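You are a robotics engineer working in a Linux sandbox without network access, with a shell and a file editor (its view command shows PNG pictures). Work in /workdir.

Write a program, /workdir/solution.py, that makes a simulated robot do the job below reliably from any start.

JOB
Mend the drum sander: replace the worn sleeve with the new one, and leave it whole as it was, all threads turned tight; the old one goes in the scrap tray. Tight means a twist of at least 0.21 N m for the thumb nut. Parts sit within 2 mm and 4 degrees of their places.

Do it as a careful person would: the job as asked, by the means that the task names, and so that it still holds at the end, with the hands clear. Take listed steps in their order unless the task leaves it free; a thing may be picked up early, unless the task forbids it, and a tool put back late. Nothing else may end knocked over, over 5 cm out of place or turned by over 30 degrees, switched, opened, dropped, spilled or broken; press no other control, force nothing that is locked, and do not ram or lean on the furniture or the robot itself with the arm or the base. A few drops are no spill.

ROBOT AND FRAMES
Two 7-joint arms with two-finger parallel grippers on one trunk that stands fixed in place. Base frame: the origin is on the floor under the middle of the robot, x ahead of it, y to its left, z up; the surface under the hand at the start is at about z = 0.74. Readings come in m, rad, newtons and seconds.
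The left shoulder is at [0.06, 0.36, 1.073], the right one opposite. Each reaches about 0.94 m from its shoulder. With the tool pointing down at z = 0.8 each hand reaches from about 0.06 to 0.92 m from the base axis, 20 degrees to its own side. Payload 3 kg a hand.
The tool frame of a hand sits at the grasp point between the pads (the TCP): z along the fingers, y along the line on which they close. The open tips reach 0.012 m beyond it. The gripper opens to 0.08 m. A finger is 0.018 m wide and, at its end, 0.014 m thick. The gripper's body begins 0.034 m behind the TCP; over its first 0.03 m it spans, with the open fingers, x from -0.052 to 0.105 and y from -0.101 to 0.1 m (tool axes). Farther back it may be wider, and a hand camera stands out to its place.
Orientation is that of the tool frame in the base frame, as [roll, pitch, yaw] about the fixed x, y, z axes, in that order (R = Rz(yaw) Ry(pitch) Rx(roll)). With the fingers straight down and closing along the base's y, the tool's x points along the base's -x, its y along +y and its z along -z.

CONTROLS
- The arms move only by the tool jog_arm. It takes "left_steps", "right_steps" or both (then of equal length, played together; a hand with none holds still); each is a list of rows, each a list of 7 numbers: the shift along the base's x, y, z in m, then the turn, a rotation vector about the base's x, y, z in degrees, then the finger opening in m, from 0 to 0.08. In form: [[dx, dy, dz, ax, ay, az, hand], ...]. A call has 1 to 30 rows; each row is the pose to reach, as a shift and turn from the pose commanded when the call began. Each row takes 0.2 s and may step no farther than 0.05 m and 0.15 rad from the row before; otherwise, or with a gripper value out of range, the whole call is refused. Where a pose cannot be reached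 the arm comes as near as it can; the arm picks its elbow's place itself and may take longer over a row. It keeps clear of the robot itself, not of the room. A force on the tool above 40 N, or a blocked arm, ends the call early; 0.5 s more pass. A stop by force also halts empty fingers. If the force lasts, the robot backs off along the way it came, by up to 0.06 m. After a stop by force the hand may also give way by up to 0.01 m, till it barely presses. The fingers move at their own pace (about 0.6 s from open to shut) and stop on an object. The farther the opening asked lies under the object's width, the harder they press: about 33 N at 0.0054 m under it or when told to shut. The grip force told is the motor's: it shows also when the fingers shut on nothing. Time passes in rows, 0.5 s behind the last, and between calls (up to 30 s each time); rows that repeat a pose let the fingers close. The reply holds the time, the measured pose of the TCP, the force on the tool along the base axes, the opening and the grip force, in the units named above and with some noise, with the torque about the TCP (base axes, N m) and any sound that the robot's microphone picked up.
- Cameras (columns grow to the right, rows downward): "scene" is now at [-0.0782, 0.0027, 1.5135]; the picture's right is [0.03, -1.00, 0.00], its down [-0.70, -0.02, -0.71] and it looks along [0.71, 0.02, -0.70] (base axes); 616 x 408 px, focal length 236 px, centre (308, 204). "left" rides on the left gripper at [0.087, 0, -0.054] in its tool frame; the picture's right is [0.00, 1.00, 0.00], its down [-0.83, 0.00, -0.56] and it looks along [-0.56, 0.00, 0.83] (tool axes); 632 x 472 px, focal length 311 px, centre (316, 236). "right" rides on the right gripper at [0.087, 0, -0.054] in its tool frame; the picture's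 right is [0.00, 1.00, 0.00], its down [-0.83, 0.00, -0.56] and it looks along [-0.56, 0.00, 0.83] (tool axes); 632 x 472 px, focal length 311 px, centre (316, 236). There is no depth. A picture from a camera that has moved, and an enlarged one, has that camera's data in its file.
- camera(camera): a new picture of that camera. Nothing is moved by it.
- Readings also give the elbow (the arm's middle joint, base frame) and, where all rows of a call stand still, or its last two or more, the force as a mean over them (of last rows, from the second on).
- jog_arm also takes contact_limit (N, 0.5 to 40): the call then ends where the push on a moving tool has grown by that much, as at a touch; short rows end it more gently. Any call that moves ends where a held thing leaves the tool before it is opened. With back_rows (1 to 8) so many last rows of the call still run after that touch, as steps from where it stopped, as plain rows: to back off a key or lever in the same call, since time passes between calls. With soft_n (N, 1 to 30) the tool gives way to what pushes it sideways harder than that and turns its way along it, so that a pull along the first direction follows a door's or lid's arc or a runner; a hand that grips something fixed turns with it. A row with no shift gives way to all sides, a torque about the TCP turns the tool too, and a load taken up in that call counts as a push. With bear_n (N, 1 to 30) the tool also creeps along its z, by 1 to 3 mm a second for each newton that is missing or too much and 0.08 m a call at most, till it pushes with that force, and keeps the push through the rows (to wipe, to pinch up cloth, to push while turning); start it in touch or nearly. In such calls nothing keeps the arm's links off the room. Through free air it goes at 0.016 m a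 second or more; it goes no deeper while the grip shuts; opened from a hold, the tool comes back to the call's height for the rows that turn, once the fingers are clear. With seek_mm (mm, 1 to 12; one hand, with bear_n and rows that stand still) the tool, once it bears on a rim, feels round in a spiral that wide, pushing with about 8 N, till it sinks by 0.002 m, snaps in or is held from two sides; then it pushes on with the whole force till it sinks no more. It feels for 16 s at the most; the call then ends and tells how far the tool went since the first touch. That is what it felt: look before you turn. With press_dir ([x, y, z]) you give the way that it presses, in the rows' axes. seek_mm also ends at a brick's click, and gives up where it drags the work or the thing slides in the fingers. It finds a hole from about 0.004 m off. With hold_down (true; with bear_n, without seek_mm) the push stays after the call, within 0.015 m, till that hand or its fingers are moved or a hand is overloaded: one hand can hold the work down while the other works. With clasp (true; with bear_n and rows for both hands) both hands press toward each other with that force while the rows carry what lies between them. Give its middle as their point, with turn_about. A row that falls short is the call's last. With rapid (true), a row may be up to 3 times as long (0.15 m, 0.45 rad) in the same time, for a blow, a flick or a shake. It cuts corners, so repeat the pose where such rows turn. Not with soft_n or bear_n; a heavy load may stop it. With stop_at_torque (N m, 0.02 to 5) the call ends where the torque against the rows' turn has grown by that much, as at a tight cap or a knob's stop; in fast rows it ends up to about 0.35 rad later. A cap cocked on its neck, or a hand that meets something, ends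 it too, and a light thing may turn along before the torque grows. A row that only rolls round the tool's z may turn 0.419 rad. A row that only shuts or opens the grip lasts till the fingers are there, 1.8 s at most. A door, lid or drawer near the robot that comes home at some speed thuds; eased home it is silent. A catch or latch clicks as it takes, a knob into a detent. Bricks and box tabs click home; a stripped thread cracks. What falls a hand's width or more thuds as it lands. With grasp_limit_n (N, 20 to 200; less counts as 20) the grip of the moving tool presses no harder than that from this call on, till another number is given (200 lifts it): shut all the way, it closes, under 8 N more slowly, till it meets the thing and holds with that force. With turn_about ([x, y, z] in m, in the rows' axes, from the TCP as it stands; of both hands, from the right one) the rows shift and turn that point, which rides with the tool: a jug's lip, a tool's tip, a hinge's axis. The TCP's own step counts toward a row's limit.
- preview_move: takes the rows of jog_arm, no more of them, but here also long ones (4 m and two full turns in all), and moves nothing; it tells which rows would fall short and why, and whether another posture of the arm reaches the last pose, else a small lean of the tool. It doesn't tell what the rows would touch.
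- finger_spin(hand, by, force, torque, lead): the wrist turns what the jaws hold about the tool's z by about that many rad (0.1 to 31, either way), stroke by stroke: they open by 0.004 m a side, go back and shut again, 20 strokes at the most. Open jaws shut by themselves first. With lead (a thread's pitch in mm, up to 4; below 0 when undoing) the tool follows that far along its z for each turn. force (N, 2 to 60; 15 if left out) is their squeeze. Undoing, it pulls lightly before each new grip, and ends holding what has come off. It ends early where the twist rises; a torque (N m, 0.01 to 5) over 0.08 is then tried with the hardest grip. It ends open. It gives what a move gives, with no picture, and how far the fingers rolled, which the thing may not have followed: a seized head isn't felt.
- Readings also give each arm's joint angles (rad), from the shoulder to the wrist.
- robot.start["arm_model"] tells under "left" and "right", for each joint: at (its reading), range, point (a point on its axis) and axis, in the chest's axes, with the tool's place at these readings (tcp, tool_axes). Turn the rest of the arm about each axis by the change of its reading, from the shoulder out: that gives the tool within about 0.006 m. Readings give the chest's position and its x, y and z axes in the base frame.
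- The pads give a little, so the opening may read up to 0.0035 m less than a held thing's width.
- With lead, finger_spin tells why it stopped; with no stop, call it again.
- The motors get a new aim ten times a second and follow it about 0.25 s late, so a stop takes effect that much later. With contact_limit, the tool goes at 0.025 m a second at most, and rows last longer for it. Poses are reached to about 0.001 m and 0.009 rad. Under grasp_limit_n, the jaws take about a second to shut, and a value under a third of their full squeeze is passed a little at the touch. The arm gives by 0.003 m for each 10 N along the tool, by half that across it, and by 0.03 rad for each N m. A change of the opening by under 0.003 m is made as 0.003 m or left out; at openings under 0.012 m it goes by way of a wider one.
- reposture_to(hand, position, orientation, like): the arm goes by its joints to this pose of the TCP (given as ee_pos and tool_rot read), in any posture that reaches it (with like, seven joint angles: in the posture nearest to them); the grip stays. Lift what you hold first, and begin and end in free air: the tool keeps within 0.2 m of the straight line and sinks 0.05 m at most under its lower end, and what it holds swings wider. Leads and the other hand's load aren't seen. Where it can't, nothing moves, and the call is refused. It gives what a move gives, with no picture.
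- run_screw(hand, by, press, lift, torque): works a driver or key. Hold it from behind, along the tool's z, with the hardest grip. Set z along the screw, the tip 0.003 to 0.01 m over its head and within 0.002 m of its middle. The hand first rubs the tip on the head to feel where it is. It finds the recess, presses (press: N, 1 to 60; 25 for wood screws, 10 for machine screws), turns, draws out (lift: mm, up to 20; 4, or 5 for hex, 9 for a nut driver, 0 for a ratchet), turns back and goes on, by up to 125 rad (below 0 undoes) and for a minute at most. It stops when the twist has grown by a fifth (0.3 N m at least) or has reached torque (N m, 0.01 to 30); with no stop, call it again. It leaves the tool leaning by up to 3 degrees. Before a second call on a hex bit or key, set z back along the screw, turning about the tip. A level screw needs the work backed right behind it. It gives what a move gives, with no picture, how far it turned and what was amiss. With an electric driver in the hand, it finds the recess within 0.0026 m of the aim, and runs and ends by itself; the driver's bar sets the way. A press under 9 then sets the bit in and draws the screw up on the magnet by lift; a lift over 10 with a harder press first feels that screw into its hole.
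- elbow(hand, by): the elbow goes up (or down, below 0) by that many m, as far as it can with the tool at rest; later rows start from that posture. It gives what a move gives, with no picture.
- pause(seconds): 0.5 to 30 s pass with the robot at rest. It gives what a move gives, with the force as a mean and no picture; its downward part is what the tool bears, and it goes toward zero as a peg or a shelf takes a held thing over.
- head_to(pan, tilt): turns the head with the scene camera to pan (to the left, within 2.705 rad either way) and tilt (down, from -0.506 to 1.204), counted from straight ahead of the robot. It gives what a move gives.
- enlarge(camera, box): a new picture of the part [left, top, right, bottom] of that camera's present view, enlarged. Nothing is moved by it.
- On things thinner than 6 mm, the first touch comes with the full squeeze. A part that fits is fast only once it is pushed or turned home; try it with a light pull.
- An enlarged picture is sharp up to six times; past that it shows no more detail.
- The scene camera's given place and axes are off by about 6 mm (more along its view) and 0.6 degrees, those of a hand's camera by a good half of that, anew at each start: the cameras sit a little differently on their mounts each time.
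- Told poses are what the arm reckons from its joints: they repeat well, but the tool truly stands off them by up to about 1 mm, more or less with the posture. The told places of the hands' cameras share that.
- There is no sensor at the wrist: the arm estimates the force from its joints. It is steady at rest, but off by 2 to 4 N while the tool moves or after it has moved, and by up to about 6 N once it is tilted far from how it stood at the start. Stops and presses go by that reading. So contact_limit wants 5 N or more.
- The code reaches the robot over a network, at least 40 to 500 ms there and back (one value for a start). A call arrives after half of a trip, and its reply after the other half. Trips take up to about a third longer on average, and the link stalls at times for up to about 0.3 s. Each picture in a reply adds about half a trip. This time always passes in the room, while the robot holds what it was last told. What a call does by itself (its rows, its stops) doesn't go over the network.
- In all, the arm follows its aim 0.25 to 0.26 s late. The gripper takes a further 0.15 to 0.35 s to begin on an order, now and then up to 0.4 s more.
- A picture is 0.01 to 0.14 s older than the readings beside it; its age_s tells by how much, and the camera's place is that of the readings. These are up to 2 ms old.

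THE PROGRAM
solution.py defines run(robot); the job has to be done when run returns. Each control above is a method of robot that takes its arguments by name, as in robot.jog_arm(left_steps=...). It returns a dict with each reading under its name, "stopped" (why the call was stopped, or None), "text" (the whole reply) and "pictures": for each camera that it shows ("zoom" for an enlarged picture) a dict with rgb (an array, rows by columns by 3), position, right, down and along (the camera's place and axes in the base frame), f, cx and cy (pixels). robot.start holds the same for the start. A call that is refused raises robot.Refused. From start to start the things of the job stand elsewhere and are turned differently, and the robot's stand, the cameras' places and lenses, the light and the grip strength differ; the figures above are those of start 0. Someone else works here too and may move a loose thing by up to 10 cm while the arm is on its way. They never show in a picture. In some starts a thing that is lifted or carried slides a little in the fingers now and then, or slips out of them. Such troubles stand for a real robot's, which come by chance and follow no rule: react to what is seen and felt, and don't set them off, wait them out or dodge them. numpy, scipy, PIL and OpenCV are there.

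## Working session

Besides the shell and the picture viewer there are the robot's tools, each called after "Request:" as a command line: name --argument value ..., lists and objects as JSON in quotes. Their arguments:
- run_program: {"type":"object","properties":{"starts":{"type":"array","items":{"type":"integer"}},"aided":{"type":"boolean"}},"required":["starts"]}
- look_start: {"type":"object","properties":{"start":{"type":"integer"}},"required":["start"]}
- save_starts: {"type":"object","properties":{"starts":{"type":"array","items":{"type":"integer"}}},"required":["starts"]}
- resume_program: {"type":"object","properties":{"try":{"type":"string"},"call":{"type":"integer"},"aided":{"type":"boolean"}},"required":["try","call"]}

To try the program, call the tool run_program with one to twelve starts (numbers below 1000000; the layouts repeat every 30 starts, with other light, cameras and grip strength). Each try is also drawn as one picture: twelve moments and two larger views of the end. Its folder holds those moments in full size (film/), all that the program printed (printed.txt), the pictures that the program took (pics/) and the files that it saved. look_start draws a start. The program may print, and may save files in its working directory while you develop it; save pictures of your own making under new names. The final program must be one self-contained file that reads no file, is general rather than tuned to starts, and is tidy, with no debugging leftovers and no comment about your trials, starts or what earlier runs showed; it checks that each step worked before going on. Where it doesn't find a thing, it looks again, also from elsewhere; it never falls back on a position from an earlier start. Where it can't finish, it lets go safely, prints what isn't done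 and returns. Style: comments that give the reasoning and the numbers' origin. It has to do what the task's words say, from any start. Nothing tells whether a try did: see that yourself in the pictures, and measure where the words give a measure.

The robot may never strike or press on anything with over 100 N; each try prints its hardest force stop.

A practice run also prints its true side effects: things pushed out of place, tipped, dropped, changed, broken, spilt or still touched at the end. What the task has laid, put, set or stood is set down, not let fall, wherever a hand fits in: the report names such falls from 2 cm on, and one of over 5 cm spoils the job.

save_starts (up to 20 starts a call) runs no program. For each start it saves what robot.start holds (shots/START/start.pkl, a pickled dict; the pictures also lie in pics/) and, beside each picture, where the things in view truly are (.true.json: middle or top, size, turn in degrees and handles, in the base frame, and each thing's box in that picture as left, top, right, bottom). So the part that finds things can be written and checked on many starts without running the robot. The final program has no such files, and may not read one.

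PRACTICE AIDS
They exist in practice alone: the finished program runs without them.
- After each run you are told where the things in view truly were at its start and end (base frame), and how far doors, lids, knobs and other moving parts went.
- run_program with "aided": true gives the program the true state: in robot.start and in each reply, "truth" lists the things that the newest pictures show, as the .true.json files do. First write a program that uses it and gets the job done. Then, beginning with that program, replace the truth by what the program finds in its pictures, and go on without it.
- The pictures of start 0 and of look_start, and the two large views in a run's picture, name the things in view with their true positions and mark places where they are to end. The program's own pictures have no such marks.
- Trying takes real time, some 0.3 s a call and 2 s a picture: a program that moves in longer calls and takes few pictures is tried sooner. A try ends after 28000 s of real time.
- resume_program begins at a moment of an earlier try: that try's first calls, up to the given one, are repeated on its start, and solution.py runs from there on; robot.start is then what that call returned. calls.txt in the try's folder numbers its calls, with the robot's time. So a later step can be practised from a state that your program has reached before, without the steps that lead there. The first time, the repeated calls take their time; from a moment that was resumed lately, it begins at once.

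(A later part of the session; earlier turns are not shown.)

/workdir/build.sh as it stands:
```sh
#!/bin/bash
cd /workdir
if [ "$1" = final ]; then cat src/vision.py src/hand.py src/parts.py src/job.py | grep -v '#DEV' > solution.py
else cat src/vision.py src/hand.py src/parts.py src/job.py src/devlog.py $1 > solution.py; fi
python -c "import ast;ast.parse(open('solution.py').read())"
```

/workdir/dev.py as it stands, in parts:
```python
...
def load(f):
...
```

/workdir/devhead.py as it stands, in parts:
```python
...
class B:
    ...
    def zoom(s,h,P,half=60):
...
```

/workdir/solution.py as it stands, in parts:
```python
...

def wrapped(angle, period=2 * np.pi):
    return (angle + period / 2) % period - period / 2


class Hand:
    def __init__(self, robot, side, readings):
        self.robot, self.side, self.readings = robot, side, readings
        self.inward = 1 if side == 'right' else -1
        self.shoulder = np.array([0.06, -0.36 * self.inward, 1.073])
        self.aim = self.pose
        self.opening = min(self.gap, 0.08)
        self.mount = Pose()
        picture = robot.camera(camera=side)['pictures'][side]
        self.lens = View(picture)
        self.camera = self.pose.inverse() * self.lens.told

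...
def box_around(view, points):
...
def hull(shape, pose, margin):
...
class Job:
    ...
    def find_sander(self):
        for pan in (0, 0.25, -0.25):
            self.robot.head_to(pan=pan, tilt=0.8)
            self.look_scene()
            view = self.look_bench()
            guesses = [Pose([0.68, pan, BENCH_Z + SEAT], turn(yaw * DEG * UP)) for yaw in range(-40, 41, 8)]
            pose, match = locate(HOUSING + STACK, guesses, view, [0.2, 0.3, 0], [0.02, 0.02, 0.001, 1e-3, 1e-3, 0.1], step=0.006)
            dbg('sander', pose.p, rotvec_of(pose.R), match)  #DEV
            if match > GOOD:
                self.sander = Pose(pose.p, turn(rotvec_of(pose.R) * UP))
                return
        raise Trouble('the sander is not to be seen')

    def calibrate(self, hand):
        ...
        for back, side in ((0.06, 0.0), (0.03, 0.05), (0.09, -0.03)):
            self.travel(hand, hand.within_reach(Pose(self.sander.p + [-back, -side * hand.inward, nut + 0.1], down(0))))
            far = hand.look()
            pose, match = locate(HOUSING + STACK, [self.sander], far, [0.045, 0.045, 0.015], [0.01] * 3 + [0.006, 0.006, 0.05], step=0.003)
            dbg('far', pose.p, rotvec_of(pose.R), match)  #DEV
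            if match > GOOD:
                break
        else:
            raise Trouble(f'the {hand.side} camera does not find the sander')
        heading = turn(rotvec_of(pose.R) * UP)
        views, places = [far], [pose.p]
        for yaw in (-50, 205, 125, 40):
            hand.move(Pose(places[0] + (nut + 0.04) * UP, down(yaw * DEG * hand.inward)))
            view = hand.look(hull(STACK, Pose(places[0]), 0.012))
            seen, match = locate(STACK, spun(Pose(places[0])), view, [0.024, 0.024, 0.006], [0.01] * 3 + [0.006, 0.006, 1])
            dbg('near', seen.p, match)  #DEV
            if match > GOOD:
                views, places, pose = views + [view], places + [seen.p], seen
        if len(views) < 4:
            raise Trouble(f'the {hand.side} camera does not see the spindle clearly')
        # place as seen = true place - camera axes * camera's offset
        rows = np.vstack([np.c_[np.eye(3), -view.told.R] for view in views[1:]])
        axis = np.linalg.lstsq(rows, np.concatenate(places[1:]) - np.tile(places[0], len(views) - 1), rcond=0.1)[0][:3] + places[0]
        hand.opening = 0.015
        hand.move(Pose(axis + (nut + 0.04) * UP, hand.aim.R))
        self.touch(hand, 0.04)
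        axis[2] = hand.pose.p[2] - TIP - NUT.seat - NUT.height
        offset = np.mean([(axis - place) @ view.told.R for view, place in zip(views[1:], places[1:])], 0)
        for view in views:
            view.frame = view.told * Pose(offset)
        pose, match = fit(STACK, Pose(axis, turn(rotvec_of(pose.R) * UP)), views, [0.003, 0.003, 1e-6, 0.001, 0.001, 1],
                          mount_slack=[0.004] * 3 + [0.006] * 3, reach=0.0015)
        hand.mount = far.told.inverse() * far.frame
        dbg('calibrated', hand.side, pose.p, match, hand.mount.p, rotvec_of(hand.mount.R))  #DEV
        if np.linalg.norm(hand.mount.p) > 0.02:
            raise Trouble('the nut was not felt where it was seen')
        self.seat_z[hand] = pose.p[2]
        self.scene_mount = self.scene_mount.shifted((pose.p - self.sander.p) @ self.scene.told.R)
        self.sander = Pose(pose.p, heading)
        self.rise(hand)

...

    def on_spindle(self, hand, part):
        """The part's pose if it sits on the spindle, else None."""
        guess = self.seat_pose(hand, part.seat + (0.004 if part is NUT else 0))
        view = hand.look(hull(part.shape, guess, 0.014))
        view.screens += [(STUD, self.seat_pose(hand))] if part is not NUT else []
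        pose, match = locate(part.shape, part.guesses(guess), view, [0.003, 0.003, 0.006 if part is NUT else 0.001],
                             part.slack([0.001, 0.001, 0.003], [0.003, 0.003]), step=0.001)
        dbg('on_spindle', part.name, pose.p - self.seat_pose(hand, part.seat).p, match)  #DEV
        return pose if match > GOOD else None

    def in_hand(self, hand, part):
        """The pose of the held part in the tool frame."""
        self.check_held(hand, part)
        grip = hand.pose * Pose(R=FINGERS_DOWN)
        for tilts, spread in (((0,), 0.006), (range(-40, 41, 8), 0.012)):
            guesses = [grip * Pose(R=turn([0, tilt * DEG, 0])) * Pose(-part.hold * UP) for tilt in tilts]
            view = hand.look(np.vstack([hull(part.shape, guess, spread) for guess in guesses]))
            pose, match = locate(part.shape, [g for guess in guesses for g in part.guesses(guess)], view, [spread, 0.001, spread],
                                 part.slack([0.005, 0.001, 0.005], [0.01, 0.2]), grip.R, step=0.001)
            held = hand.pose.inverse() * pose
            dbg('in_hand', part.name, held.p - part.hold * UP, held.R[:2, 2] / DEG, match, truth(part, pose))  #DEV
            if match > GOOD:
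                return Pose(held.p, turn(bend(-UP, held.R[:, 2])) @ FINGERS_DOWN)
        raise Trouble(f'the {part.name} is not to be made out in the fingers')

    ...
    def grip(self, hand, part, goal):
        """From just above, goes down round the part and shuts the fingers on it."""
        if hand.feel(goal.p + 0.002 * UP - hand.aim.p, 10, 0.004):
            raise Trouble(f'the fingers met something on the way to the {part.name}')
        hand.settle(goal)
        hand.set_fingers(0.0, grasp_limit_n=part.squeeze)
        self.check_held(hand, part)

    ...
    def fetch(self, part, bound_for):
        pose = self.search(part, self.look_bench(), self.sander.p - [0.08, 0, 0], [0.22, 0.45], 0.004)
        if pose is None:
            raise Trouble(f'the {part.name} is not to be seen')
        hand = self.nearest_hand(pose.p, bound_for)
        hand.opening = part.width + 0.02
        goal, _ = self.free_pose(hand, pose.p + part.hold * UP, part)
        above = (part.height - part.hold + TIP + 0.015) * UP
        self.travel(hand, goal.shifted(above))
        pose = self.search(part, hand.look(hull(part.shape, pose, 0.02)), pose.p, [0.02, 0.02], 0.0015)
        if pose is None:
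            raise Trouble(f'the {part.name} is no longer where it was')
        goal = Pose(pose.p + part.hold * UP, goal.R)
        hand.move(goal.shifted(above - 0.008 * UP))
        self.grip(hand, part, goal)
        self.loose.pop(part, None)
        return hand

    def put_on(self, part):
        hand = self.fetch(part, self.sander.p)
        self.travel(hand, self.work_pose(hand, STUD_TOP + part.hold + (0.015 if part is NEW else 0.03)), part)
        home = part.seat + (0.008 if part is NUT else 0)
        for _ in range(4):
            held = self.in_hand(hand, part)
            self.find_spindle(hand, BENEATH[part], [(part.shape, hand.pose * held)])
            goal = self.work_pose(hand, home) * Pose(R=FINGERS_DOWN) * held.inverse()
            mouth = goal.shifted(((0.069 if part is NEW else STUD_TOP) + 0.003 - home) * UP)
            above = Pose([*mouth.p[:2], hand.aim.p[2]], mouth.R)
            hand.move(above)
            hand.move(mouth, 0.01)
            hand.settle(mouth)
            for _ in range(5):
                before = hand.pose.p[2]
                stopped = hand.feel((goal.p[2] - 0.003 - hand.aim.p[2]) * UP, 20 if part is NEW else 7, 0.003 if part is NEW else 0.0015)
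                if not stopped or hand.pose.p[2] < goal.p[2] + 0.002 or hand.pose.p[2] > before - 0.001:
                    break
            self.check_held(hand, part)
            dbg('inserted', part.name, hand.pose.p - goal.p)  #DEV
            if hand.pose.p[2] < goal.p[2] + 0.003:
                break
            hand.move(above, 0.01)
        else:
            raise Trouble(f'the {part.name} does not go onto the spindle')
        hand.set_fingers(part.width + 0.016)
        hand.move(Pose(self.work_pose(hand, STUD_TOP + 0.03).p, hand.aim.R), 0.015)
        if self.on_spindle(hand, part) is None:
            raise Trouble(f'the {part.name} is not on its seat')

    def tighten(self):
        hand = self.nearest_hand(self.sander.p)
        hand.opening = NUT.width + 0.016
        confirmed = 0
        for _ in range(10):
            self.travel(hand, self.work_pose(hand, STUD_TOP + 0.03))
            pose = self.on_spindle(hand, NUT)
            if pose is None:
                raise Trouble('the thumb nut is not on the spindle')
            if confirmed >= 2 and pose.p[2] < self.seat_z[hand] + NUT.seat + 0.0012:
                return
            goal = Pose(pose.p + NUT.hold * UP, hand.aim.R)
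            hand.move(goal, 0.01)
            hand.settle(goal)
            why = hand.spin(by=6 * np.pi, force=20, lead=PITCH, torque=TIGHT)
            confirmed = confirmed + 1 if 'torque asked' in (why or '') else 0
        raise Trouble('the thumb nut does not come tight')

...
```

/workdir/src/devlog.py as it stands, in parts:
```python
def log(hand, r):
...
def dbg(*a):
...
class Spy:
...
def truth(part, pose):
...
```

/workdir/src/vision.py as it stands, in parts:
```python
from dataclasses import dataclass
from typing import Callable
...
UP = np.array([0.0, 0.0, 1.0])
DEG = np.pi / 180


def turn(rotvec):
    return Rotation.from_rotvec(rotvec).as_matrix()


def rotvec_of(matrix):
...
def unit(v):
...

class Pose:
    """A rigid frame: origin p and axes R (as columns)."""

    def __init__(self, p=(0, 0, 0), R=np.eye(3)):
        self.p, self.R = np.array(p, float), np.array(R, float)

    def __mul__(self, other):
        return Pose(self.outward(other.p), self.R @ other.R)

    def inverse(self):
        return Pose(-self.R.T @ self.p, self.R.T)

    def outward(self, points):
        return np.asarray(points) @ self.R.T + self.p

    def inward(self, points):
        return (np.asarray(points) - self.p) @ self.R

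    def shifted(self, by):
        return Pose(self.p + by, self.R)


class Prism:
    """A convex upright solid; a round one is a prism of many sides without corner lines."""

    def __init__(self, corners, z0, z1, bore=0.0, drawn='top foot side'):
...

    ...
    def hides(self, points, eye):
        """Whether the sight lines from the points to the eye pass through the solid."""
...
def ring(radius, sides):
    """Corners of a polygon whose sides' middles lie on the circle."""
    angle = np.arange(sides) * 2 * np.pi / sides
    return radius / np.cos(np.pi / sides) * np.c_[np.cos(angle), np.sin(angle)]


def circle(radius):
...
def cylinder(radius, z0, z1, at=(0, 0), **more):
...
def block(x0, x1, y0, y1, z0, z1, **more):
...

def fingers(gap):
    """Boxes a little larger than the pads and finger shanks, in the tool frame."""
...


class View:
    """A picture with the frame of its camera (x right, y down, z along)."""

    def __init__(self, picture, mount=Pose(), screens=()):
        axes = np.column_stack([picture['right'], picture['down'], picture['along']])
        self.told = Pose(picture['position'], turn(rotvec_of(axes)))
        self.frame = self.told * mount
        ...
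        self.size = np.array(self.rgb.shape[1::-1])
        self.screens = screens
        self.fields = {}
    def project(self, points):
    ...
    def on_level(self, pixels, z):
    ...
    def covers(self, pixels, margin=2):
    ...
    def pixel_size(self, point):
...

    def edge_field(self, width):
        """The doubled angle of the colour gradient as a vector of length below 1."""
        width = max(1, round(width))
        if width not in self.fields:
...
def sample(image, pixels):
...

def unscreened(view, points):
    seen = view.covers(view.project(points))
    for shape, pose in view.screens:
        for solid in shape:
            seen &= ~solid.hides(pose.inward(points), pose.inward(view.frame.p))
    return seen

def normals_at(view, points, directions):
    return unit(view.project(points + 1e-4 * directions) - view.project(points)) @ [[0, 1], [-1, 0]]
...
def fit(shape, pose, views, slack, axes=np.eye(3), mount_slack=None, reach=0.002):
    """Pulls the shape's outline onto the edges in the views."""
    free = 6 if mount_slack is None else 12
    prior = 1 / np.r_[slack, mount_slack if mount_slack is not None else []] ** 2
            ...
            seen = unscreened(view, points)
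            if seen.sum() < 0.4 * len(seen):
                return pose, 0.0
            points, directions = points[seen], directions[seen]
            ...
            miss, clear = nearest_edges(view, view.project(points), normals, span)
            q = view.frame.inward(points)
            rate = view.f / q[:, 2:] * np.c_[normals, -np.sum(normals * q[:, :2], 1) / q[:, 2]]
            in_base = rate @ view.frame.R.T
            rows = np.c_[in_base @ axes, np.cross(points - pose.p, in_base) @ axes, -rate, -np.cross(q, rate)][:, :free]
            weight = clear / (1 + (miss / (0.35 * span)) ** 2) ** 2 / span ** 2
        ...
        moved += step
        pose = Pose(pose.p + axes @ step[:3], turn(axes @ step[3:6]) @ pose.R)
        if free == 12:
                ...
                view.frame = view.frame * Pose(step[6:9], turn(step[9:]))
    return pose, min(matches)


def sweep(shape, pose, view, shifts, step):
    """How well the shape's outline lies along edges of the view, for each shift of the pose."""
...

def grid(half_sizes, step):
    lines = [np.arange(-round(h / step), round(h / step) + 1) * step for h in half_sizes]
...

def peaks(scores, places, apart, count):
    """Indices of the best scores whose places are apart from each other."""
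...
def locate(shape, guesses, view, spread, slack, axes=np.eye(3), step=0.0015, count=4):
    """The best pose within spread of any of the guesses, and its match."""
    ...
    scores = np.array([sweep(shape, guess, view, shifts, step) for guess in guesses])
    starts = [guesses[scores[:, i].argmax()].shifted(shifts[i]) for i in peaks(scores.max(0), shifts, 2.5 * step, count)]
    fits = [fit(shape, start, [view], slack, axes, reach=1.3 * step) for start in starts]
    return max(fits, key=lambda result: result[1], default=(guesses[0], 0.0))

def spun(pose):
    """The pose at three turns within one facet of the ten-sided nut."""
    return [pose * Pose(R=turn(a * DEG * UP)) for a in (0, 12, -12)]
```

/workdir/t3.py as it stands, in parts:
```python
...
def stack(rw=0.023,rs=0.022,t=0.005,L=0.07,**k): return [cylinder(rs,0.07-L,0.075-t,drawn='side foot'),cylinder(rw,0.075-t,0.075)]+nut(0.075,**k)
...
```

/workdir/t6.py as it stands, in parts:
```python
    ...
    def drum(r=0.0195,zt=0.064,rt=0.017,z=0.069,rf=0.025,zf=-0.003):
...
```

Request:
resume_program --try "runs/012_start0" --call 5

```text
start 0: the program ran to its end; ended at 13 s after 11 calls; force stops 0; side effects: none; picture: runs/016_start0/film.png
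truly, at the start (base frame, m): new sleeve middle [0.597, -0.259, 0.775], turned 171.0 degrees; clamp washer middle [0.65, -0.005, 0.868], turned -90.0 degrees; thumb nut middle [0.65, -0.005, 0.881], turned -90.0 degrees; worn sleeve middle [0.65, -0.005, 0.831], turned -90.0 degrees; scrap tray top [0.62, 0.265, 0.744], turned -90.0 degrees; mailer leaflet middle [0.833, -0.395, 0.873], turned 90.0 degrees; scrap tray middle [0.62, 0.265, 0.755], turned -90.0 degrees; sander leaflet middle [0.84, 0.393, 0.873], turned -92.0 degrees
truly, at the end (base frame, m): new sleeve middle [0.597, -0.259, 0.775], turned 171.0 degrees; clamp washer middle [0.65, -0.005, 0.868], turned -90.0 degrees; thumb nut middle [0.65, -0.005, 0.881], turned -90.0 degrees; worn sleeve middle [0.65, -0.005, 0.831], turned -90.0 degrees; scrap tray top [0.62, 0.265, 0.744], turned -90.0 degrees; drum sander middle [0.677, -0.005, 0.813], turned -90.0 degrees; scrap tray middle [0.62, 0.265, 0.755], turned -90.0 degrees; white mailer tuck flap middle [0.847, 0.025, 0.741], turned to -0.0 degrees (shut 90.0, open 0.0)
truly, parts that move: white mailer tuck flap turns from 90 (shut) to 0 (open) degrees: -0 at the start, -0 to -0 on the way, -0 at the end
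{'stopped': 'None', 'text': 'right hand would fall short: row 14 (row 14: joint 2, 7 at its end (1 is at the shoulder); short by 0.027 m and 0.803 rad; another posture of the arm reaches the last pose)', 'right hand would fall short': 'row 14 (row 14: joint 2, 7 at its end (1 is at the shoulder); short by 0.027 m and 0.803 rad; another posture of the arm reaches the last pose)', 'pictures': '{}'}
wrist toward 0 yaw -180 0.604 14 right hand would fall short: row 14 (row 14: joint 2, 7 at its end (1 is at the shoulder); short by 0.027 m and 0.803 rad; another posture of the arm reaches the last pose)
wrist toward 0 yaw 0 0.604 4 every row is in reach
wrist toward 90 yaw -90 0.552 9 every row is in reach
wrist toward 90 yaw 90 0.552 9 every row is in reach
wrist toward 180 yaw 0 0.39 4 every row is in reach
wrist toward 180 yaw 180 0.39 14 every row is in reach
wrist toward 270 yaw 90 0.423 9 every row is in reach
wrist toward 270 yaw 270 0.423 9 every row is in reach
```

```bash
cd /workdir && cp -r src src_v1 && python - <<'E'
import re
s=open('src/vision.py').read()
s='''"""Changes the sleeve of the drum sander.

The thumb nut and the clamp washer come off and are laid aside, the worn sleeve goes into the scrap
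tray, and the new sleeve, the washer and the nut go on, in the order that the sander's leaflet shows.

The bores pass the spindle with 0.4 mm to spare, while the cameras' told places are several mm off.
So each hand first measures its own camera's place, and everything is located by fitting the outline
of a solid model to the edges in enlarged pictures. Each step begins by looking where its part is;
so the same step also recovers a part that was moved, has slid in the fingers or has fallen.

Lengths are in m and angles in rad, unless they are named otherwise.
"""
'''+s
s=s.replace('''DEG = np.pi / 180


def turn''','''DEG = np.pi / 180


# ---------------------------------------------------------------- Frames and solids

def turn''')
s=s.replace('''class Pose:''','''def wrapped(angle, period=2 * np.pi):
    return (angle + period / 2) % period - period / 2


def bend(source, target):
    """The shortest rotation vector that turns one unit vector into the other."""
    axis = np.cross(source, target)
    return unit(axis) * np.arctan2(np.linalg.norm(axis), source @ target)


def angle_between(a, b):
    return np.arccos(np.clip(a @ b, -1, 1))


class Pose:''')
s=s.replace('''    """A convex upright solid; a round one is a prism of many sides without corner lines."""
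''','''    """A convex upright solid; a round one has many sides. A shape is a list of prisms.

    drawn names the edges that show on the real thing: its top, its foot and its silhouette's sides.
    """
''')
s=s.replace("angle = np.arange(sides) * 2 * np.pi / sides","angle = (np.arange(sides) + 0.5) * 2 * np.pi / sides")
a=s.index('def fingers(gap)'); b=s.index('class View:')
s=s[:a]+'''def hull(shape, pose, margin=0.0):
    """Points that enclose the shape with a margin all round."""
    corners = pose.outward([[*c, z] for solid in shape for c in solid.corners for z in (solid.z0, solid.z1)])
    return np.vstack([corners + margin * way for way in np.r_[np.eye(3), -np.eye(3)]]) if margin else corners


def hidden(points, eye, things):
    """Which points the things (pairs of shape and pose) hide from the eye."""
    behind = np.zeros(len(points), bool)
    for shape, pose in things:
        for solid in shape:
            behind |= solid.hides(pose.inward(points), pose.inward(eye))
    return behind


def grid(half_sizes, step):
    lines = [np.arange(-round(h / step), round(h / step) + 1) * step for h in half_sizes]
    return np.stack(np.meshgrid(*lines), -1).reshape(-1, len(lines))


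# ---------------------------------------------------------------- Finding shapes in pictures

'''+s[b:]
a=s.index('def grid(half_sizes',s.index('def sweep')); b=s.index('def peaks')
s=s[:a]+s[b:]
a=s.index('def unscreened'); b=s.index('def normals_at')
s=s[:a]+'''def unscreened(view, points):
    return view.covers(view.project(points)) & ~hidden(points, view.frame.p, view.screens)


'''+s[b:]
s=s.replace('''    """A picture with the frame of its camera (x right, y down, z along)."""
''','''    """A picture with the frame of its camera (x right, y down, z along).

    mount corrects the camera's told frame; screens are known things that may stand in the way.
    """
''')
s=s.replace("self.screens = screens","self.screens = list(screens)")
s=s.replace('''    def edge_field(self, width):
        """The doubled angle of the colour gradient as a vector of length below 1."""
''','''    def box_around(self, points):
        """The part of the picture to enlarge so that it shows the points; sharp up to six times."""
        pixels = self.project(points)
        low, high = pixels.min(0), pixels.max(0)
        half = self.size / 2 * np.clip(np.max((high - low) / self.size), 1 / 6, 0.9)
        middle = np.clip((low + high) / 2, half, self.size - half)
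        return [int(round(v)) for v in (*(middle - half), *(middle + half))]

    def edge_field(self, width):
        """The doubled angle of the colour gradient as a vector of length below 1.

        Doubling makes light-to-dark and dark-to-light alike, and the length saturates at a contrast
        of a few percent, so that neither the light nor the colour cast matters.
        """
''')
s=s.replace('''    """Pulls the shape's outline onto the edges in the views."""
''','''    """Pulls the shape's outline onto the edges in the views, by damped and weighted least squares.

    slack tells how far the pose may be off: three shifts along and three turns about the axes.
    With mount_slack the camera's place on its mount is fitted as well, and the views are corrected.
    Returns the pose and its match: the share of the outline that lies within 1.5 px of a clear edge.
    """
''')
s=s.replace("            if seen.sum() < 0.4 * len(seen):\n","            if seen.sum() <= 0.4 * len(seen):  # A small piece of an outline matches anywhere.\n")
s=s.replace("            q = view.frame.inward(points)\n            rate =","            # How fast each point crosses its edge as the pose, or the camera, shifts and turns.\n            q = view.frame.inward(points)\n            rate =")
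s=s.replace("    return pose, min(matches)","    return pose, float(np.mean(matches))")
s=s[:s.index('\n\ndef spun')]
open('src/vision.py','w').write(s)
E
cat > src/parts.py <<'E'


# ---------------------------------------------------------------- The sander and its parts
# Sizes are measured in enlarged pictures. The sander's frame lies on the spindle's axis at the
# sleeve's seat, with x toward the motor; a part's frame lies on its axis at its lower face.

BENCH_Z = 0.74          # As the task gives it; the hands then feel the true height.
SEAT = 0.056            # The seat's height over the bench.
TABLE_TOP = -0.004
DRUM_TOP = 0.069
STUD_TOP = 0.091
NUT_TOP = 0.095
TRAY_FLOOR = 0.004
PITCH = 1.25            # mm: the stud is 8 mm thick, and this is the pitch of M8.
TIGHT = 0.4             # N m: about twice the 0.21 asked for, since the wrist only estimates the twist.

# A hand camera matches the true thing with 0.75 and more, and wood grain or shadows with under 0.5.
GOOD = 0.6
SURE = 0.85


def sleeve_shape(squash=0.0):
    oval = [1, 1 - squash / 0.0441]
    return [Prism(circle(0.02205) * oval, 0, 0.07), Prism(circle(0.0198) * oval, 0, 0.07, drawn='top foot')]


def washer_shape(z=0.0):
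    return [cylinder(0.02293, z, z + 0.005, bore=0.0044)]


def nut_shape(z=0.0):
    """A ten-sided knob on a round collar; the collar belongs downward."""
    return [Prism(ring(0.0152, 10), z + 0.006, z + 0.02, bore=0.0042), cylinder(0.009, z, z + 0.006, bore=0.0042)]


def spun(pose):
    """The pose at three turns within one facet of the nut."""
    return [pose * Pose(R=turn(angle * DEG * UP)) for angle in (0, 12, -12)]


STUD = [cylinder(0.00395, 0.075, 0.0895, drawn='side'), cylinder(0.003, 0.0895, STUD_TOP, drawn='top')]
FLANGE = [cylinder(0.0249, TABLE_TOP, 0, drawn='top')]
DRUM = [cylinder(0.0194, 0, 0.064, drawn='side foot'), cylinder(0.017, 0.064, DRUM_TOP, drawn='top')] + FLANGE + STUD
HOUSING = [block(-0.08, 0.08, -0.095, 0.095, -SEAT, TABLE_TOP, drawn='top'),
           cylinder(0.027, -SEAT, 0.072, at=(0.103, 0), drawn='top')]
STACK = sleeve_shape() + washer_shape(0.07) + nut_shape(0.075)
MOTOR_FINS = [cylinder(0.033, -SEAT, 0.05, at=(0.103, 0))]
# Generous boxes round the two leaflets that stand upright behind the sander, left and right of it.
LEAFLETS = [block(0.06, 0.33, 0.17, 0.62, -SEAT, 0.21), block(0.09, 0.30, -0.62, -0.175, -SEAT, 0.21)]
TRAY = [block(-0.055, 0.055, -0.065, 0.065, 0, 0.03)]
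TRAY_WALLS = ([block(x, x + 0.004, -0.065, 0.065, 0, 0.03) for x in (-0.055, 0.051)]
              + [block(-0.055, 0.055, y, y + 0.004, 0, 0.03) for y in (-0.065, 0.061)])


# Colours only tell where to look. In the wooden bench red is at most 1.5 times green, and blue lower still.
def is_red(rgb):
    return rgb[..., 0] > 1.7 * rgb[..., 1]


def is_not_red(rgb):
    return ~is_red(rgb)


def is_blue(rgb):
    return (rgb[..., 2] > 1.3 * rgb[..., 0] + 3) & (rgb[..., 2] > 1.1 * rgb[..., 1])


def is_dark(rgb):
    return (rgb[..., 0] < 0.75 * np.percentile(rgb[..., 0], 70)) & ~is_red(rgb)


@dataclass(frozen=True, eq=False)
class Part:
    name: str
    shape: list
    gripped: list       # Its shape between the shut fingers.
    beneath: list       # The spindle without this part and those above it.
    width: float
    height: float
    seat: float         # The height of its lower face on the spindle.
    mouth: float        # The height at which it enters the spindle.
    waist: float        # The height on the part at which the pads take it.
    squeeze: float      # N
    coloured: Callable
    rests: tuple        # The tilts, in degrees, at which it comes to rest on a flat top.

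    @property
    def sided(self):
        """Only the nut has facets and an upper end; the others are alike all round and either way up."""
        return self is NUT

    def spins(self, pose):
        return spun(pose) if self.sided else [pose]

    def middle(self, pose):
        return pose.outward(self.height / 2 * UP)

    def ends_up(self, pose):
        """The poses that stand for this one, leaving out a mere upside-down twin."""
        twin = pose * Pose(self.height * UP, turn([0, np.pi, 0]))
        return [pose] if self.sided else [p for p in (pose, twin) if p.R[2, 2] > -0.2]

    def resting(self, tilt, yaw):
        """The tilted part with its middle over the origin and its lowest point at z = 0."""
        pose = Pose(R=turn(yaw * UP) @ turn([0, tilt, 0]))
        return pose.shifted([*-self.middle(pose)[:2], -hull(self.shape, pose)[:, 2].min()])


NUT = Part('thumb nut', nut_shape(), nut_shape(), DRUM + sleeve_shape() + washer_shape(0.07), width=0.032, height=0.02,
           seat=0.075, mouth=STUD_TOP, waist=0.013, squeeze=35, coloured=is_dark, rests=(0, 180, 90, 45))
WASHER = Part('clamp washer', washer_shape(), washer_shape(), DRUM + sleeve_shape(), width=0.046, height=0.005,
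              seat=0.07, mouth=STUD_TOP, waist=0.0025, squeeze=35, coloured=is_not_red, rests=(0,))
# A sleeve is a card tube. The least grip, 20 N, makes it 0.8 mm narrower, which is all its play on the
# drum; a harder one leaves a dent. It is taken deep in the fingers, so that it can slide and stay held.
WORN, NEW = (Part(name, sleeve_shape(), sleeve_shape(0.0008), DRUM, width=0.044, height=0.07,
                  seat=0.0, mouth=DRUM_TOP, waist=0.05, squeeze=20, coloured=colour, rests=(0, 90))
             for name, colour in (('worn sleeve', is_not_red), ('new sleeve', is_red)))
SLEEVES = (WORN, NEW)
E
cat > src/hand.py <<'E'


# ---------------------------------------------------------------- One hand

FINGERS_DOWN = np.diag([-1.0, 1.0, -1.0])
TIP = 0.012             # The fingertips beyond the TCP.
PALM = 0.03             # How far a thing may reach behind the TCP: the gripper's body begins at 0.034.
SPARE = 0.014           # The fingers open this much wider than a part.
REACH = 0.715           # From shoulder to wrist, a little short of the straight arm of the arm model.
YAWS = sorted(range(-75, 196, 15), key=abs)     # Degrees toward the robot's middle that the last joint allows.


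class Trouble(Exception):
    """A step did not work."""


def down(yaw):
    return turn(yaw * UP) @ FINGERS_DOWN


def lean_and_yaw(R):
    lean = bend(-UP, R[:, 2])
    return lean, rotvec_of(turn(-lean) @ R @ FINGERS_DOWN)[2]


def finger_screens(gap):
    """Boxes a little larger than the pads and shanks as the hand's camera sees them, in the tool frame."""
    return [block(-0.011, 0.011, *sorted([side * (gap / 2 + a), side * (gap / 2 + b)]), z0, z1)
            for side in (-1, 1) for a, b, z0, z1 in ((0.0, 0.022, -0.010, 0.013), (0.008, 0.045, -0.04, -0.002))]


@lru_cache
def hand_points(gap):
    """Points on the gripper's body, camera and fingers, in the tool frame, by the sizes the task gives."""
    boxes = [((-0.052, 0.04), (-0.101, 0.101), (-0.11, -0.032)), ((0.04, 0.105), (-0.03, 0.03), (-0.11, -0.032))]
    for side in (-1, 1):
        boxes += [((-0.009, 0.009), (side * gap / 2, side * (gap / 2 + 0.015)), (-0.005, TIP)),
                  ((-0.01, 0.01), (side * gap / 2, side * (gap / 2 + 0.03)), (-0.034, -0.012))]
    points = []
    for box in boxes:
        lines = [np.linspace(a, b, int(abs(b - a) / 0.009) + 2) for a, b in box]
        filled = np.stack(np.meshgrid(*lines), -1).reshape(-1, 3)
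        points.append(filled[np.isclose(filled[:, :, None], box).any((1, 2))])
    return np.vstack(points)


class Hand:
    """An arm with its gripper and camera. Poses are those of the tool in the base frame."""

    def __init__(self, robot, side, readings):
        self.robot, self.side, self.readings = robot, side, readings
        self.inward = 1 if side == 'right' else -1
        self.shoulder = np.array([0.06, -0.36 * self.inward, 1.073])
        self.aim = self.pose            # The commanded pose, from which rows count.
        self.opening = min(self.gap, 0.08)
        self.part = None                # What the fingers were shut on,
        self.held = None                # and its pose in the tool frame.
        self.mount = Pose()
        self.lens = View(robot.camera(camera=side)['pictures'][side])
        self.camera = self.pose.inverse() * self.lens.told

    @property
    def pose(self):
        return Pose(self.readings[self.side + '_ee_pos'],
                    Rotation.from_euler('xyz', self.readings[self.side + '_tool_rot']).as_matrix())

    @property
    def gap(self):
        return self.readings[self.side + '_finger_gap']

    def upright(self, degrees=0):
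        """Fingers down, turned by so much toward the robot's middle."""
        return down(degrees * DEG * self.inward)

    def note(self, reply):
        self.readings.update(reply)
        log(self, reply)  #DEV
        return reply['stopped']

    def rows(self, poses):
        return {self.side + '_steps': [[*map(float, pose.p - self.aim.p),
                                        *map(float, rotvec_of(pose.R @ self.aim.R.T) / DEG), self.opening]
                                       for pose in poses]}

    def jog(self, poses, **options):
        """Goes through the poses; returns why it ended early, or None."""
        for first in range(0, len(poses), 30):
            some = poses[first:first + 30]
            stopped = self.note(self.robot.jog_arm(**self.rows(some), **options))
            if not stopped and np.linalg.norm(self.pose.p - some[-1].p) > 0.01:
                stopped = 'the pose was not reached'
            if stopped:
                self.aim = self.pose
                return stopped
            self.aim = some[-1]
        return None

    def way(self, goal, step):
        """Poses on the straight way to the goal, eased at both ends and within the limits of a row."""
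        (lean0, yaw0), (lean1, yaw1) = lean_and_yaw(self.aim.R), lean_and_yaw(goal.R)
        # Of the two ways round, take the one that ends nearer the middle of the last joint's range.
        to_middle = self.inward * (self.readings[self.side + '_joint angles'][6] + 0.785)
        swing = to_middle + wrapped(yaw1 - yaw0 - to_middle)
        turning = abs(swing) + np.linalg.norm(lean1 - lean0)
        count = int(max(np.linalg.norm(goal.p - self.aim.p) / step, turning / 0.105)) + 1
        time = np.arange(1, count + 1) / count
        return [Pose(self.aim.p + s * (goal.p - self.aim.p), turn(lean0 + s * (lean1 - lean0)) @ down(yaw0 + s * swing))
                for s in time - 0.3 * np.sin(2 * np.pi * time) / (2 * np.pi)]

    def stretch(self, pose):
        """From the shoulder to the wrist, which the arm model has 0.207 behind the TCP and 0.088 aside."""
        x, y, z = pose.inward(self.shoulder)
        return np.hypot(np.hypot(x, y) - 0.088, z + 0.207)

    def within_reach(self, pose):
        """The pose, drawn level toward the shoulder as far as the arm needs."""
        home = unit((self.shoulder - pose.p) * [1, 1, 0])
        return pose.shifted(1.2 * home * max(0, self.stretch(pose) - REACH + 0.002))

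    def reaches(self, goal, z):
        """Whether the joints allow the way over to the goal at height z and down to it."""
        above = Pose([*goal.p[:2], z], goal.R)
        if max(self.stretch(above), self.stretch(goal)) > REACH:
            return False
        poses = self.way(above, 0.05)[::-4][::-1] + [goal]
        return 'fall short' not in self.robot.preview_move(**self.rows(poses))['text']

    def move(self, goal, step=0.025):
        if self.stretch(goal) > REACH + 0.005:
            raise Trouble(f'a pose is beyond the reach of the {self.side} hand')
        stopped = self.jog(self.way(goal, step) + [goal])
        if stopped:
            raise Trouble(stopped)

    def feel(self, z, limit, step=0.002):
        """Goes straight to height z unless something pushes back with limit newtons; tells whether it did."""
        shift = (z - self.aim.p[2]) * UP
        count = int(abs(shift[2]) / step) + 1
        stopped = self.jog([self.aim.shifted(shift * (i + 1) / count) for i in range(count)], contact_limit=limit)
        if stopped and 'left the tool' in stopped:
            raise Trouble(stopped)
        return bool(stopped)

    def lower(self, z, limit, step=0.002):
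        """Goes down till the hand bears on something expected at height z; returns how far above z that was.

        The force reading drifts by up to 4 N in motion, so an early stop counts only when a second push
        gets no farther. It aims 4 mm lower, as the arm gives 3 mm for each 10 N.
        """
        last = np.inf
        while self.feel(z - 0.004, limit, step) and z + 0.002 < self.pose.p[2] < last - 0.001:
            last = self.pose.p[2]
        return self.pose.p[2] - z

    def touch(self, depth):
        """The height at which the fingertips meet something, felt twice alike."""
        lowest, last = self.aim.p[2] - depth, np.inf
        for _ in range(6):
            if not self.feel(lowest, 6, 0.001):
                break
            if abs(self.pose.p[2] - last) < 0.0008:
                return self.pose.p[2] - TIP
            last = self.pose.p[2]
            self.move(self.aim.shifted(0.002 * UP))
        raise Trouble('nothing was felt under the hand')

    def settle(self, goal):
        """Takes up the millimetre by which the arm may stop short of a pose."""
        for _ in range(3):
            miss = goal.p - self.pose.p
            if np.linalg.norm(miss) < 0.0005:
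                break
            self.jog([self.aim.shifted(0.7 * miss)] * 2)

    def shut(self, part, pose):
        self.opening, self.part, self.held = 0.0, part, self.pose.inverse() * pose
        self.jog([self.aim] * 3, grasp_limit_n=part.squeeze)
        self.check_held()

    def check_held(self):
        # The pads give, so the gap reads up to 3.5 mm under the part's width.
        if not -0.005 < self.gap - self.part.width < 0.003:
            raise Trouble(f'the {self.part.name} is not in the fingers')

    def release(self):
        self.opening, self.part = self.part.width + SPARE, None
        self.jog([self.aim] * 3)

    def spin(self, **how):
        """Turns what is between the jaws. They end open, or shut on what has come off its thread."""
        why = self.note(self.robot.finger_spin(hand=self.side, **how))
        self.aim = self.pose
        self.opening = 0.0 if self.readings[self.side + '_grip_force'] > 5 else float(np.clip(self.gap, 0, 0.08))
        return why or ''

    def look(self, around=None, past_load=True):
        """A picture, enlarged to the points around if they are given."""
        screens = [(finger_screens(self.gap), self.pose)]
        if self.part and past_load:
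            screens.append((self.part.shape, self.pose * self.held))
        if around is None:
            return View(self.robot.camera(camera=self.side)['pictures'][self.side], self.mount, screens)
        self.lens.frame = self.pose * self.camera * self.mount
        reply = self.robot.enlarge(camera=self.side, box=self.lens.box_around(around))
        return View(reply['pictures']['zoom'], self.mount, screens)

    def see_load(self):
        """Measures anew how the part sits in the fingers; tells whether it could be made out.

        Between the pads a part can only slide along the tool's x and z and swing about its y.
        """
        self.check_held()
        part, tool = self.part, self.pose
        for swings, out, spread, step in (([0], 0.0, 0.006, 0.001), (range(-48, 49, 8), 0.012, 0.02, 0.002)):
            guesses = [tool * Pose(out * UP, turn([0, swing * DEG, 0])) * squared(self.held) for swing in swings]
            view = self.look(np.vstack([hull(part.shape, guess, spread) for guess in guesses]), past_load=False)
            slack = [0.005, 0.001, 0.005, 0.01, 0.2, 1.0 if part.sided else 1e-6]
            pose, match = locate(part.gripped, [spin for guess in guesses for spin in part.spins(guess)], view,
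                                 [spread, step, spread], slack, tool.R, step)
            dbg('see_load', part.name, (tool.inverse() * pose).p, (tool.inverse() * pose).R[:2, 2] / DEG, round(match, 2), truth(part, pose))  #DEV
            if match > GOOD:
                self.held = squared(tool.inverse() * pose)
                return True
        return False

    def holds_straight(self):
        """Whether the part is upright in the fingers, and not about to leave them at their tips."""
        return angle_between(self.held.R[:, 2], -UP) < 12 * DEG and self.held.p[2] < self.part.waist + 0.022


def squared(held):
    """A round part's pose in the tool frame, spun about its axis till its y lies along the tool's."""
    axis = held.R[:, 2]
    x = unit(np.cross([0, 1, 0], axis))
    return Pose(held.p, np.column_stack([x, np.cross(axis, x), axis]))
E
sed -i 's/^from dataclasses import dataclass/from dataclasses import dataclass\nfrom functools import lru_cache\nfrom itertools import islice, product/' src/vision.py
python - <<'E'
s=open('/workdir/src/vision.py').read()
# turns are now about the pose's own axes, shifts along the given axes
s=s.replace("    slack tells how far the pose may be off: three shifts along and three turns about the axes.","    slack tells how far the pose may be off: three shifts along the axes, three turns about its own.")
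s=s.replace("            rows = np.c_[in_base @ axes, np.cross(points - pose.p, in_base) @ axes, -rate, -np.cross(q, rate)][:, :free]",
"            turning = np.cross(points - pose.p, in_base) @ pose.R\n            rows = np.c_[in_base @ axes, turning, -rate, -np.cross(q, rate)][:, :free]")
s=s.replace("pose = Pose(pose.p + axes @ step[:3], turn(axes @ step[3:6]) @ pose.R)","pose = Pose(pose.p + axes @ step[:3], pose.R @ turn(step[3:6]))")
s=s.replace("""    starts = [guesses[scores[:, i].argmax()].shifted(shifts[i]) for i in peaks(scores.max(0), shifts, 2.5 * step, count)]
""","""    best = peaks(scores.max(0), shifts, 2.5 * step, count)
    starts = [guesses[scores[:, i].argmax()].shifted(shifts[i]) for i in best]
""")
open('/workdir/src/vision.py','w').write(s)
E
cat > src/bench.py <<'E'


# ---------------------------------------------------------------- What stands where

class Bench:
    """What has been seen on the bench, and where a hand fits in between."""

    def __init__(self, sander):
        self.sander = sander
        self.tray = None
        self.loose = {}     # The poses of the parts that lie on the bench.

    @property
    def z(self):
        return self.sander.p[2] - SEAT

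    def in_tray(self, points):
        return np.all(np.abs(self.tray.inward(points)[..., :2]) < [0.051, 0.061], -1)

    def level(self, part, points):
        """The height of what the part would lie on under each point."""
        x, y, _ = self.sander.inward(points).T
        z = np.where((np.abs(x) < 0.08) & (np.abs(y) < 0.095), TABLE_TOP, -SEAT)
        z = np.where(np.hypot(x, y) < 0.022, max(part.seat, DRUM_TOP), z)
        return self.sander.p[2] + z + (TRAY_FLOOR * self.in_tray(points) if self.tray else 0)

    def others(self, part):
        """All the things around while this part is handled."""
        things = [(other.shape, pose) for other, pose in self.loose.items() if other is not part]
        things.append((HOUSING + MOTOR_FINS + LEAFLETS + part.beneath, self.sander))
        return things + ([(TRAY_WALLS, self.tray)] if self.tray else [])

    def room(self, tool, part, floor):
        """How far the open hand keeps from all that rises over the floor; below 0 where it meets anything."""
        points = tool.outward(hand_points(part.width + SPARE))
        if points[:, 2].min() < self.z - 0.001:
            return -1.0
        room = 0.02     # More than this is no safer.
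        for shape, pose in self.others(part):
            inside = pose.inward(points)
            for solid in shape:
                distance = solid.distance(inside)
                if distance < -0.001 or (distance < room and hull([solid], pose)[:, 2].max() > floor + 0.002):
                    room = min(room, distance)
        return room

    def viewpoint(self, hand, part, point, z):
        """The upright hand over the point, turned as little as it takes to have room and a free view."""
        def merit(tool):
            blocked = hidden(point[None], (tool * hand.camera).p, self.others(part))[0]
            return self.room(tool, part, self.z) - 0.005 * blocked
        return max((hand.within_reach(Pose([point[0] - back, point[1], z], hand.upright(yaw)))
                    for back in (0, 0.1) for yaw in YAWS), key=merit)

    def grasps(self, hand, part, lying):
        """Tool poses that take the part across its axis, each with the part's pose, the best first.

        The hand leans toward the part's upper end, so that leaning the other way will right it.
        """
        floor, found = self.level(part, part.middle(lying)), []
        for pose in part.ends_up(lying):
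            tilt = angle_between(pose.R[:, 2], UP)
            headings = [np.arctan2(pose.R[1, 2], pose.R[0, 2])] if np.sin(tilt) > 0.12 else np.arange(0, 360, 15) * DEG
            for heading, lean, about in product(headings, np.array([0, 15, 25, 35, 40, 45]) * DEG, (0, np.pi)):
                R = turn(heading * UP) @ turn([0, lean, 0]) @ down(about)
                # The middle of the pads lies 3 mm beyond the TCP; their lowest corner stays 0.5 mm off the floor.
                place = pose.outward(part.waist * UP) - 0.003 * R[:, 2]
                place[2] = max(place[2], floor + 0.0005 + TIP * np.cos(lean) + 0.009 * np.sin(lean))
                yaw = 60 + wrapped(hand.inward * (heading + about) / DEG - 60, 360)
                room = self.room(Pose(place, R), part, floor) if min(YAWS) - 1 < yaw < max(YAWS) + 1 else -1
                if room > 0.003:
                    # 15 degrees of wrong lean weigh as much as 13 mm less room; the yaw only breaks ties.
                    cost = abs(lean - min(tilt, 45 * DEG)) - 20 * room + abs(yaw) / 2000
                    found.append((cost, Pose(place, R), pose))
        return [(tool, pose) for _, tool, pose in sorted(found, key=lambda grasp: grasp[0])]

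    def landings(self, hand, places):
        """Tool poses that set the held part down at one of the places, each with the part's pose.

        Upright comes first, then up to 20 degrees off it, from where the part settles upright by itself.
        Failing that it is laid on its side, such that a leaning hand can take it again, or left head down.
        """
        part, grip = hand.part, hand.held.inverse()
        for tilt, sign in product((0, 10, 20, 90, 100, 110, 180), (1, -1)):
            if angle_between((part.resting(sign * tilt * DEG, 0) * grip).R[:, 2], -UP) > 52 * DEG:
                continue
            for place, yaw in product(places, YAWS):
                pose = part.resting(sign * tilt * DEG, yaw * DEG * hand.inward).shifted(place)
                if hand.stretch(pose * grip) > REACH - 0.01 or self.room(pose * grip, part, place[2]) < 0.015:
                    continue
                if 45 < tilt < 135 and not any(angle_between(tool.R[:, 2], -UP) > 38 * DEG
                                               for tool, _ in self.grasps(hand, part, pose)):
                    continue
                yield pose * grip, pose

    def search(self, part, view, middle, spread, step, tilts):
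        """The poses in which the view seems to show the part lying about, the likeliest first."""
        view.screens += self.others(part)
        places = middle + grid([*spread, 0], step)
        places[:, 2] = self.level(part, places)
        pixels = view.project(places + min(part.height, part.width) / 2 * UP)
        patch = int(np.clip(0.7 * part.width / view.pixel_size(middle), 3, 200))
        tint = cv2.blur(part.coloured(view.rgb).astype(np.float32), (patch, patch))
        places = places[view.covers(pixels) & (sample(tint, pixels[:, None])[:, 0] > 0.4)]
        if not len(places):
            return []
        # Which edges show depends on the line of sight, so the outline is drawn anew every 12 cm.
        tiles = (places - places.min(0))[:, :2] // 0.12 @ [1, 100]
        found = []
        for tilt in tilts:
            yaws = range(0, 360, 15) if tilt % 180 else (0, 12, 24) if part.sided else (0,)
            guesses = [part.resting(tilt * DEG, yaw * DEG) for yaw in yaws]
            scores = np.zeros((len(guesses), len(places)))
            for (row, guess), tile in product(enumerate(guesses), np.unique(tiles)):
                near = places[tiles == tile]
                scores[row, tiles == tile] = sweep(part.shape, guess.shifted(near.mean(0)), view, near - near.mean(0), step)
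            lift, rock = (0.002, 0.1) if tilt % 180 else (0.0005, 0.003)
            slack = [0.005, 0.005, lift, rock, rock, 1.0 if part.sided else 1e-6]
            for i in peaks(scores.max(0), places, 0.01, 5):
                pose, _ = fit(part.shape, guesses[scores[:, i].argmax()].shifted(places[i]), [view], slack, reach=0.004)
                found.append(locate(part.shape, part.spins(pose), view, [step, step, 0], slack, step=step / 2, count=1))
            if any(match > SURE for _, match in found):
                break
        found.sort(key=lambda result: -result[1])
        dbg('search', part.name, [(part.middle(p).round(3).tolist(), round(angle_between(p.R[:, 2], UP) / DEG), round(m, 2)) for p, m in found[:3]], found and truth(part, found[0][0]))  #DEV
        poses = []
        for pose, match in found:
            if match > GOOD and all(np.linalg.norm(part.middle(pose) - part.middle(p)) > 0.02 for p in poses):
                poses.append(pose)
        return poses

    def find_tray(self, view):
        """Looks for the tray at the largest blue patches of the view; tells whether it is there."""
        _, labels, stats, _ = cv2.connectedComponentsWithStats(is_blue(view.rgb).astype(np.uint8))
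        for label in 1 + np.argsort(-stats[1:, cv2.CC_STAT_AREA])[:3]:
            middle = np.median(view.on_level(np.argwhere(labels == label)[:, ::-1], self.z + 0.015), 0)
            guesses = [Pose([*middle[:2], self.z], turn(yaw * DEG * UP)) for yaw in range(-90, 90, 6)]
            pose, match = locate(TRAY, guesses, view, [0.06, 0.06, 0], [0.01, 0.01, 0.001, 1e-3, 1e-3, 0.2], step=0.004)
            dbg('tray', pose.p, rotvec_of(pose.R)[2] / DEG, round(match, 2))  #DEV
            if match > GOOD:
                self.tray = pose
                return True
        return False

    def bare_places(self, view, hands):
        """Places near the sander that show bare wood for 45 mm around and that both hands reach."""
        cell = 0.005
        places = grid([0.35, 0.35, 0], cell) + [*self.sander.p[:2], self.z]
        side = round(len(places) ** 0.5)
        # In logarithms a shadow shifts all three colours alike, while another material changes their ratios.
        colour = np.log(sample(view.rgb, view.project(places).reshape(side, side, 2)) + 5)
        warmth = colour[..., 0] - colour[..., 2]
        change = colour - np.median(colour[warmth >= min(0.3, np.percentile(warmth, 80))], 0)
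        bare = (np.ptp(change, axis=2) < 0.3) & (np.abs(change[..., 1]) < 0.5)
        free = cell * cv2.distanceTransform(cv2.medianBlur(bare.astype(np.uint8), 3), cv2.DIST_L2, 5).ravel()
        for part, pose in self.loose.items():
            free = np.minimum(free, np.linalg.norm(places - part.middle(pose), axis=1) - 0.03)
        merit = (1 - np.linalg.norm(places - self.sander.p, axis=1) + 2 * free.clip(max=0.08)) * (free > 0.045)
        return [place for place in places[peaks(merit, places, 0.04, 12)]
                if all(hand.stretch(Pose(place, down(0))) < REACH - 0.01 for hand in hands)]
E
cat > src/job.py <<'E'


# ---------------------------------------------------------------- The job

WORK_YAW = 45           # Degrees. At the spindle this leaves the wrist half a turn's room either way.
STRIKE_SAFE = 0.01      # A downward row: in the 0.25 s that a stop takes, it adds under 45 N to the 40 N.


class Job:
    def __init__(self, robot):
        self.robot = robot
        readings = dict(robot.start)
        readings.update(robot.pause(seconds=0.5))  #DEV
        self.hands = [Hand(robot, side, readings) for side in ('left', 'right')]
        self.active = None          # One hand works at a time; the other waits aside.
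        self.bench = None
        self.scene = None
        self.scene_mount = Pose()
        self.seat_z = {}            # The seat's height as each arm reckons it.

    # Getting about

    def cruising_height(self, hand, *orientations):
        """Where the hand and its load pass 2 cm over the spindle.

        An empty hand allows for a fallen sleeve that stands on top of the drum.
        """
        points = np.vstack([hand_points(0.06)] + ([hull(hand.part.shape, hand.held)] if hand.part else []))
        top = NUT_TOP if hand.part else DRUM_TOP + NEW.height
        return self.bench.sander.p[2] + top + 0.02 - min((points @ R[2]).min() for R in orientations)

    def rise(self, hand, *orientations):
        z = self.cruising_height(hand, hand.aim.R, *orientations)
        if hand.aim.p[2] < z - 0.003:
            hand.move(Pose([*hand.aim.p[:2], z], hand.aim.R))
        return z

    def travel(self, hand, goal):
        """Takes the hand up, across and down to the goal."""
        if self.active not in (None, hand):
            self.rest(self.active)
        self.active = hand
        if np.linalg.norm((goal.p - hand.aim.p)[:2]) > 0.004 or np.linalg.norm(rotvec_of(goal.R @ hand.aim.R.T)) > 0.1:
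            above = Pose([*goal.p[:2], max(goal.p[2], self.rise(hand, goal.R))], goal.R)
            swept = np.vstack([pose.outward(hand_points(0.06)) for pose in hand.way(above, 0.025)])
            if min(leaflet.distance(self.bench.sander.inward(swept)) for leaflet in LEAFLETS) < 0.003:
                # Draw back from the leaflets first, and do the turning there.
                x = self.bench.sander.p[0] - 0.1
                hand.move(Pose([min(x, hand.aim.p[0]), *hand.aim.p[1:]], hand.aim.R))
                hand.move(Pose([min(x, above.p[0]), *above.p[1:]], above.R))
            hand.move(above)
            if goal.p[2] == above.p[2]:
                return
        hand.move(goal, STRIKE_SAFE)

    def rest(self, hand):
        """Parks the hand high at its own side, out of the other's way and of the scene camera's view."""
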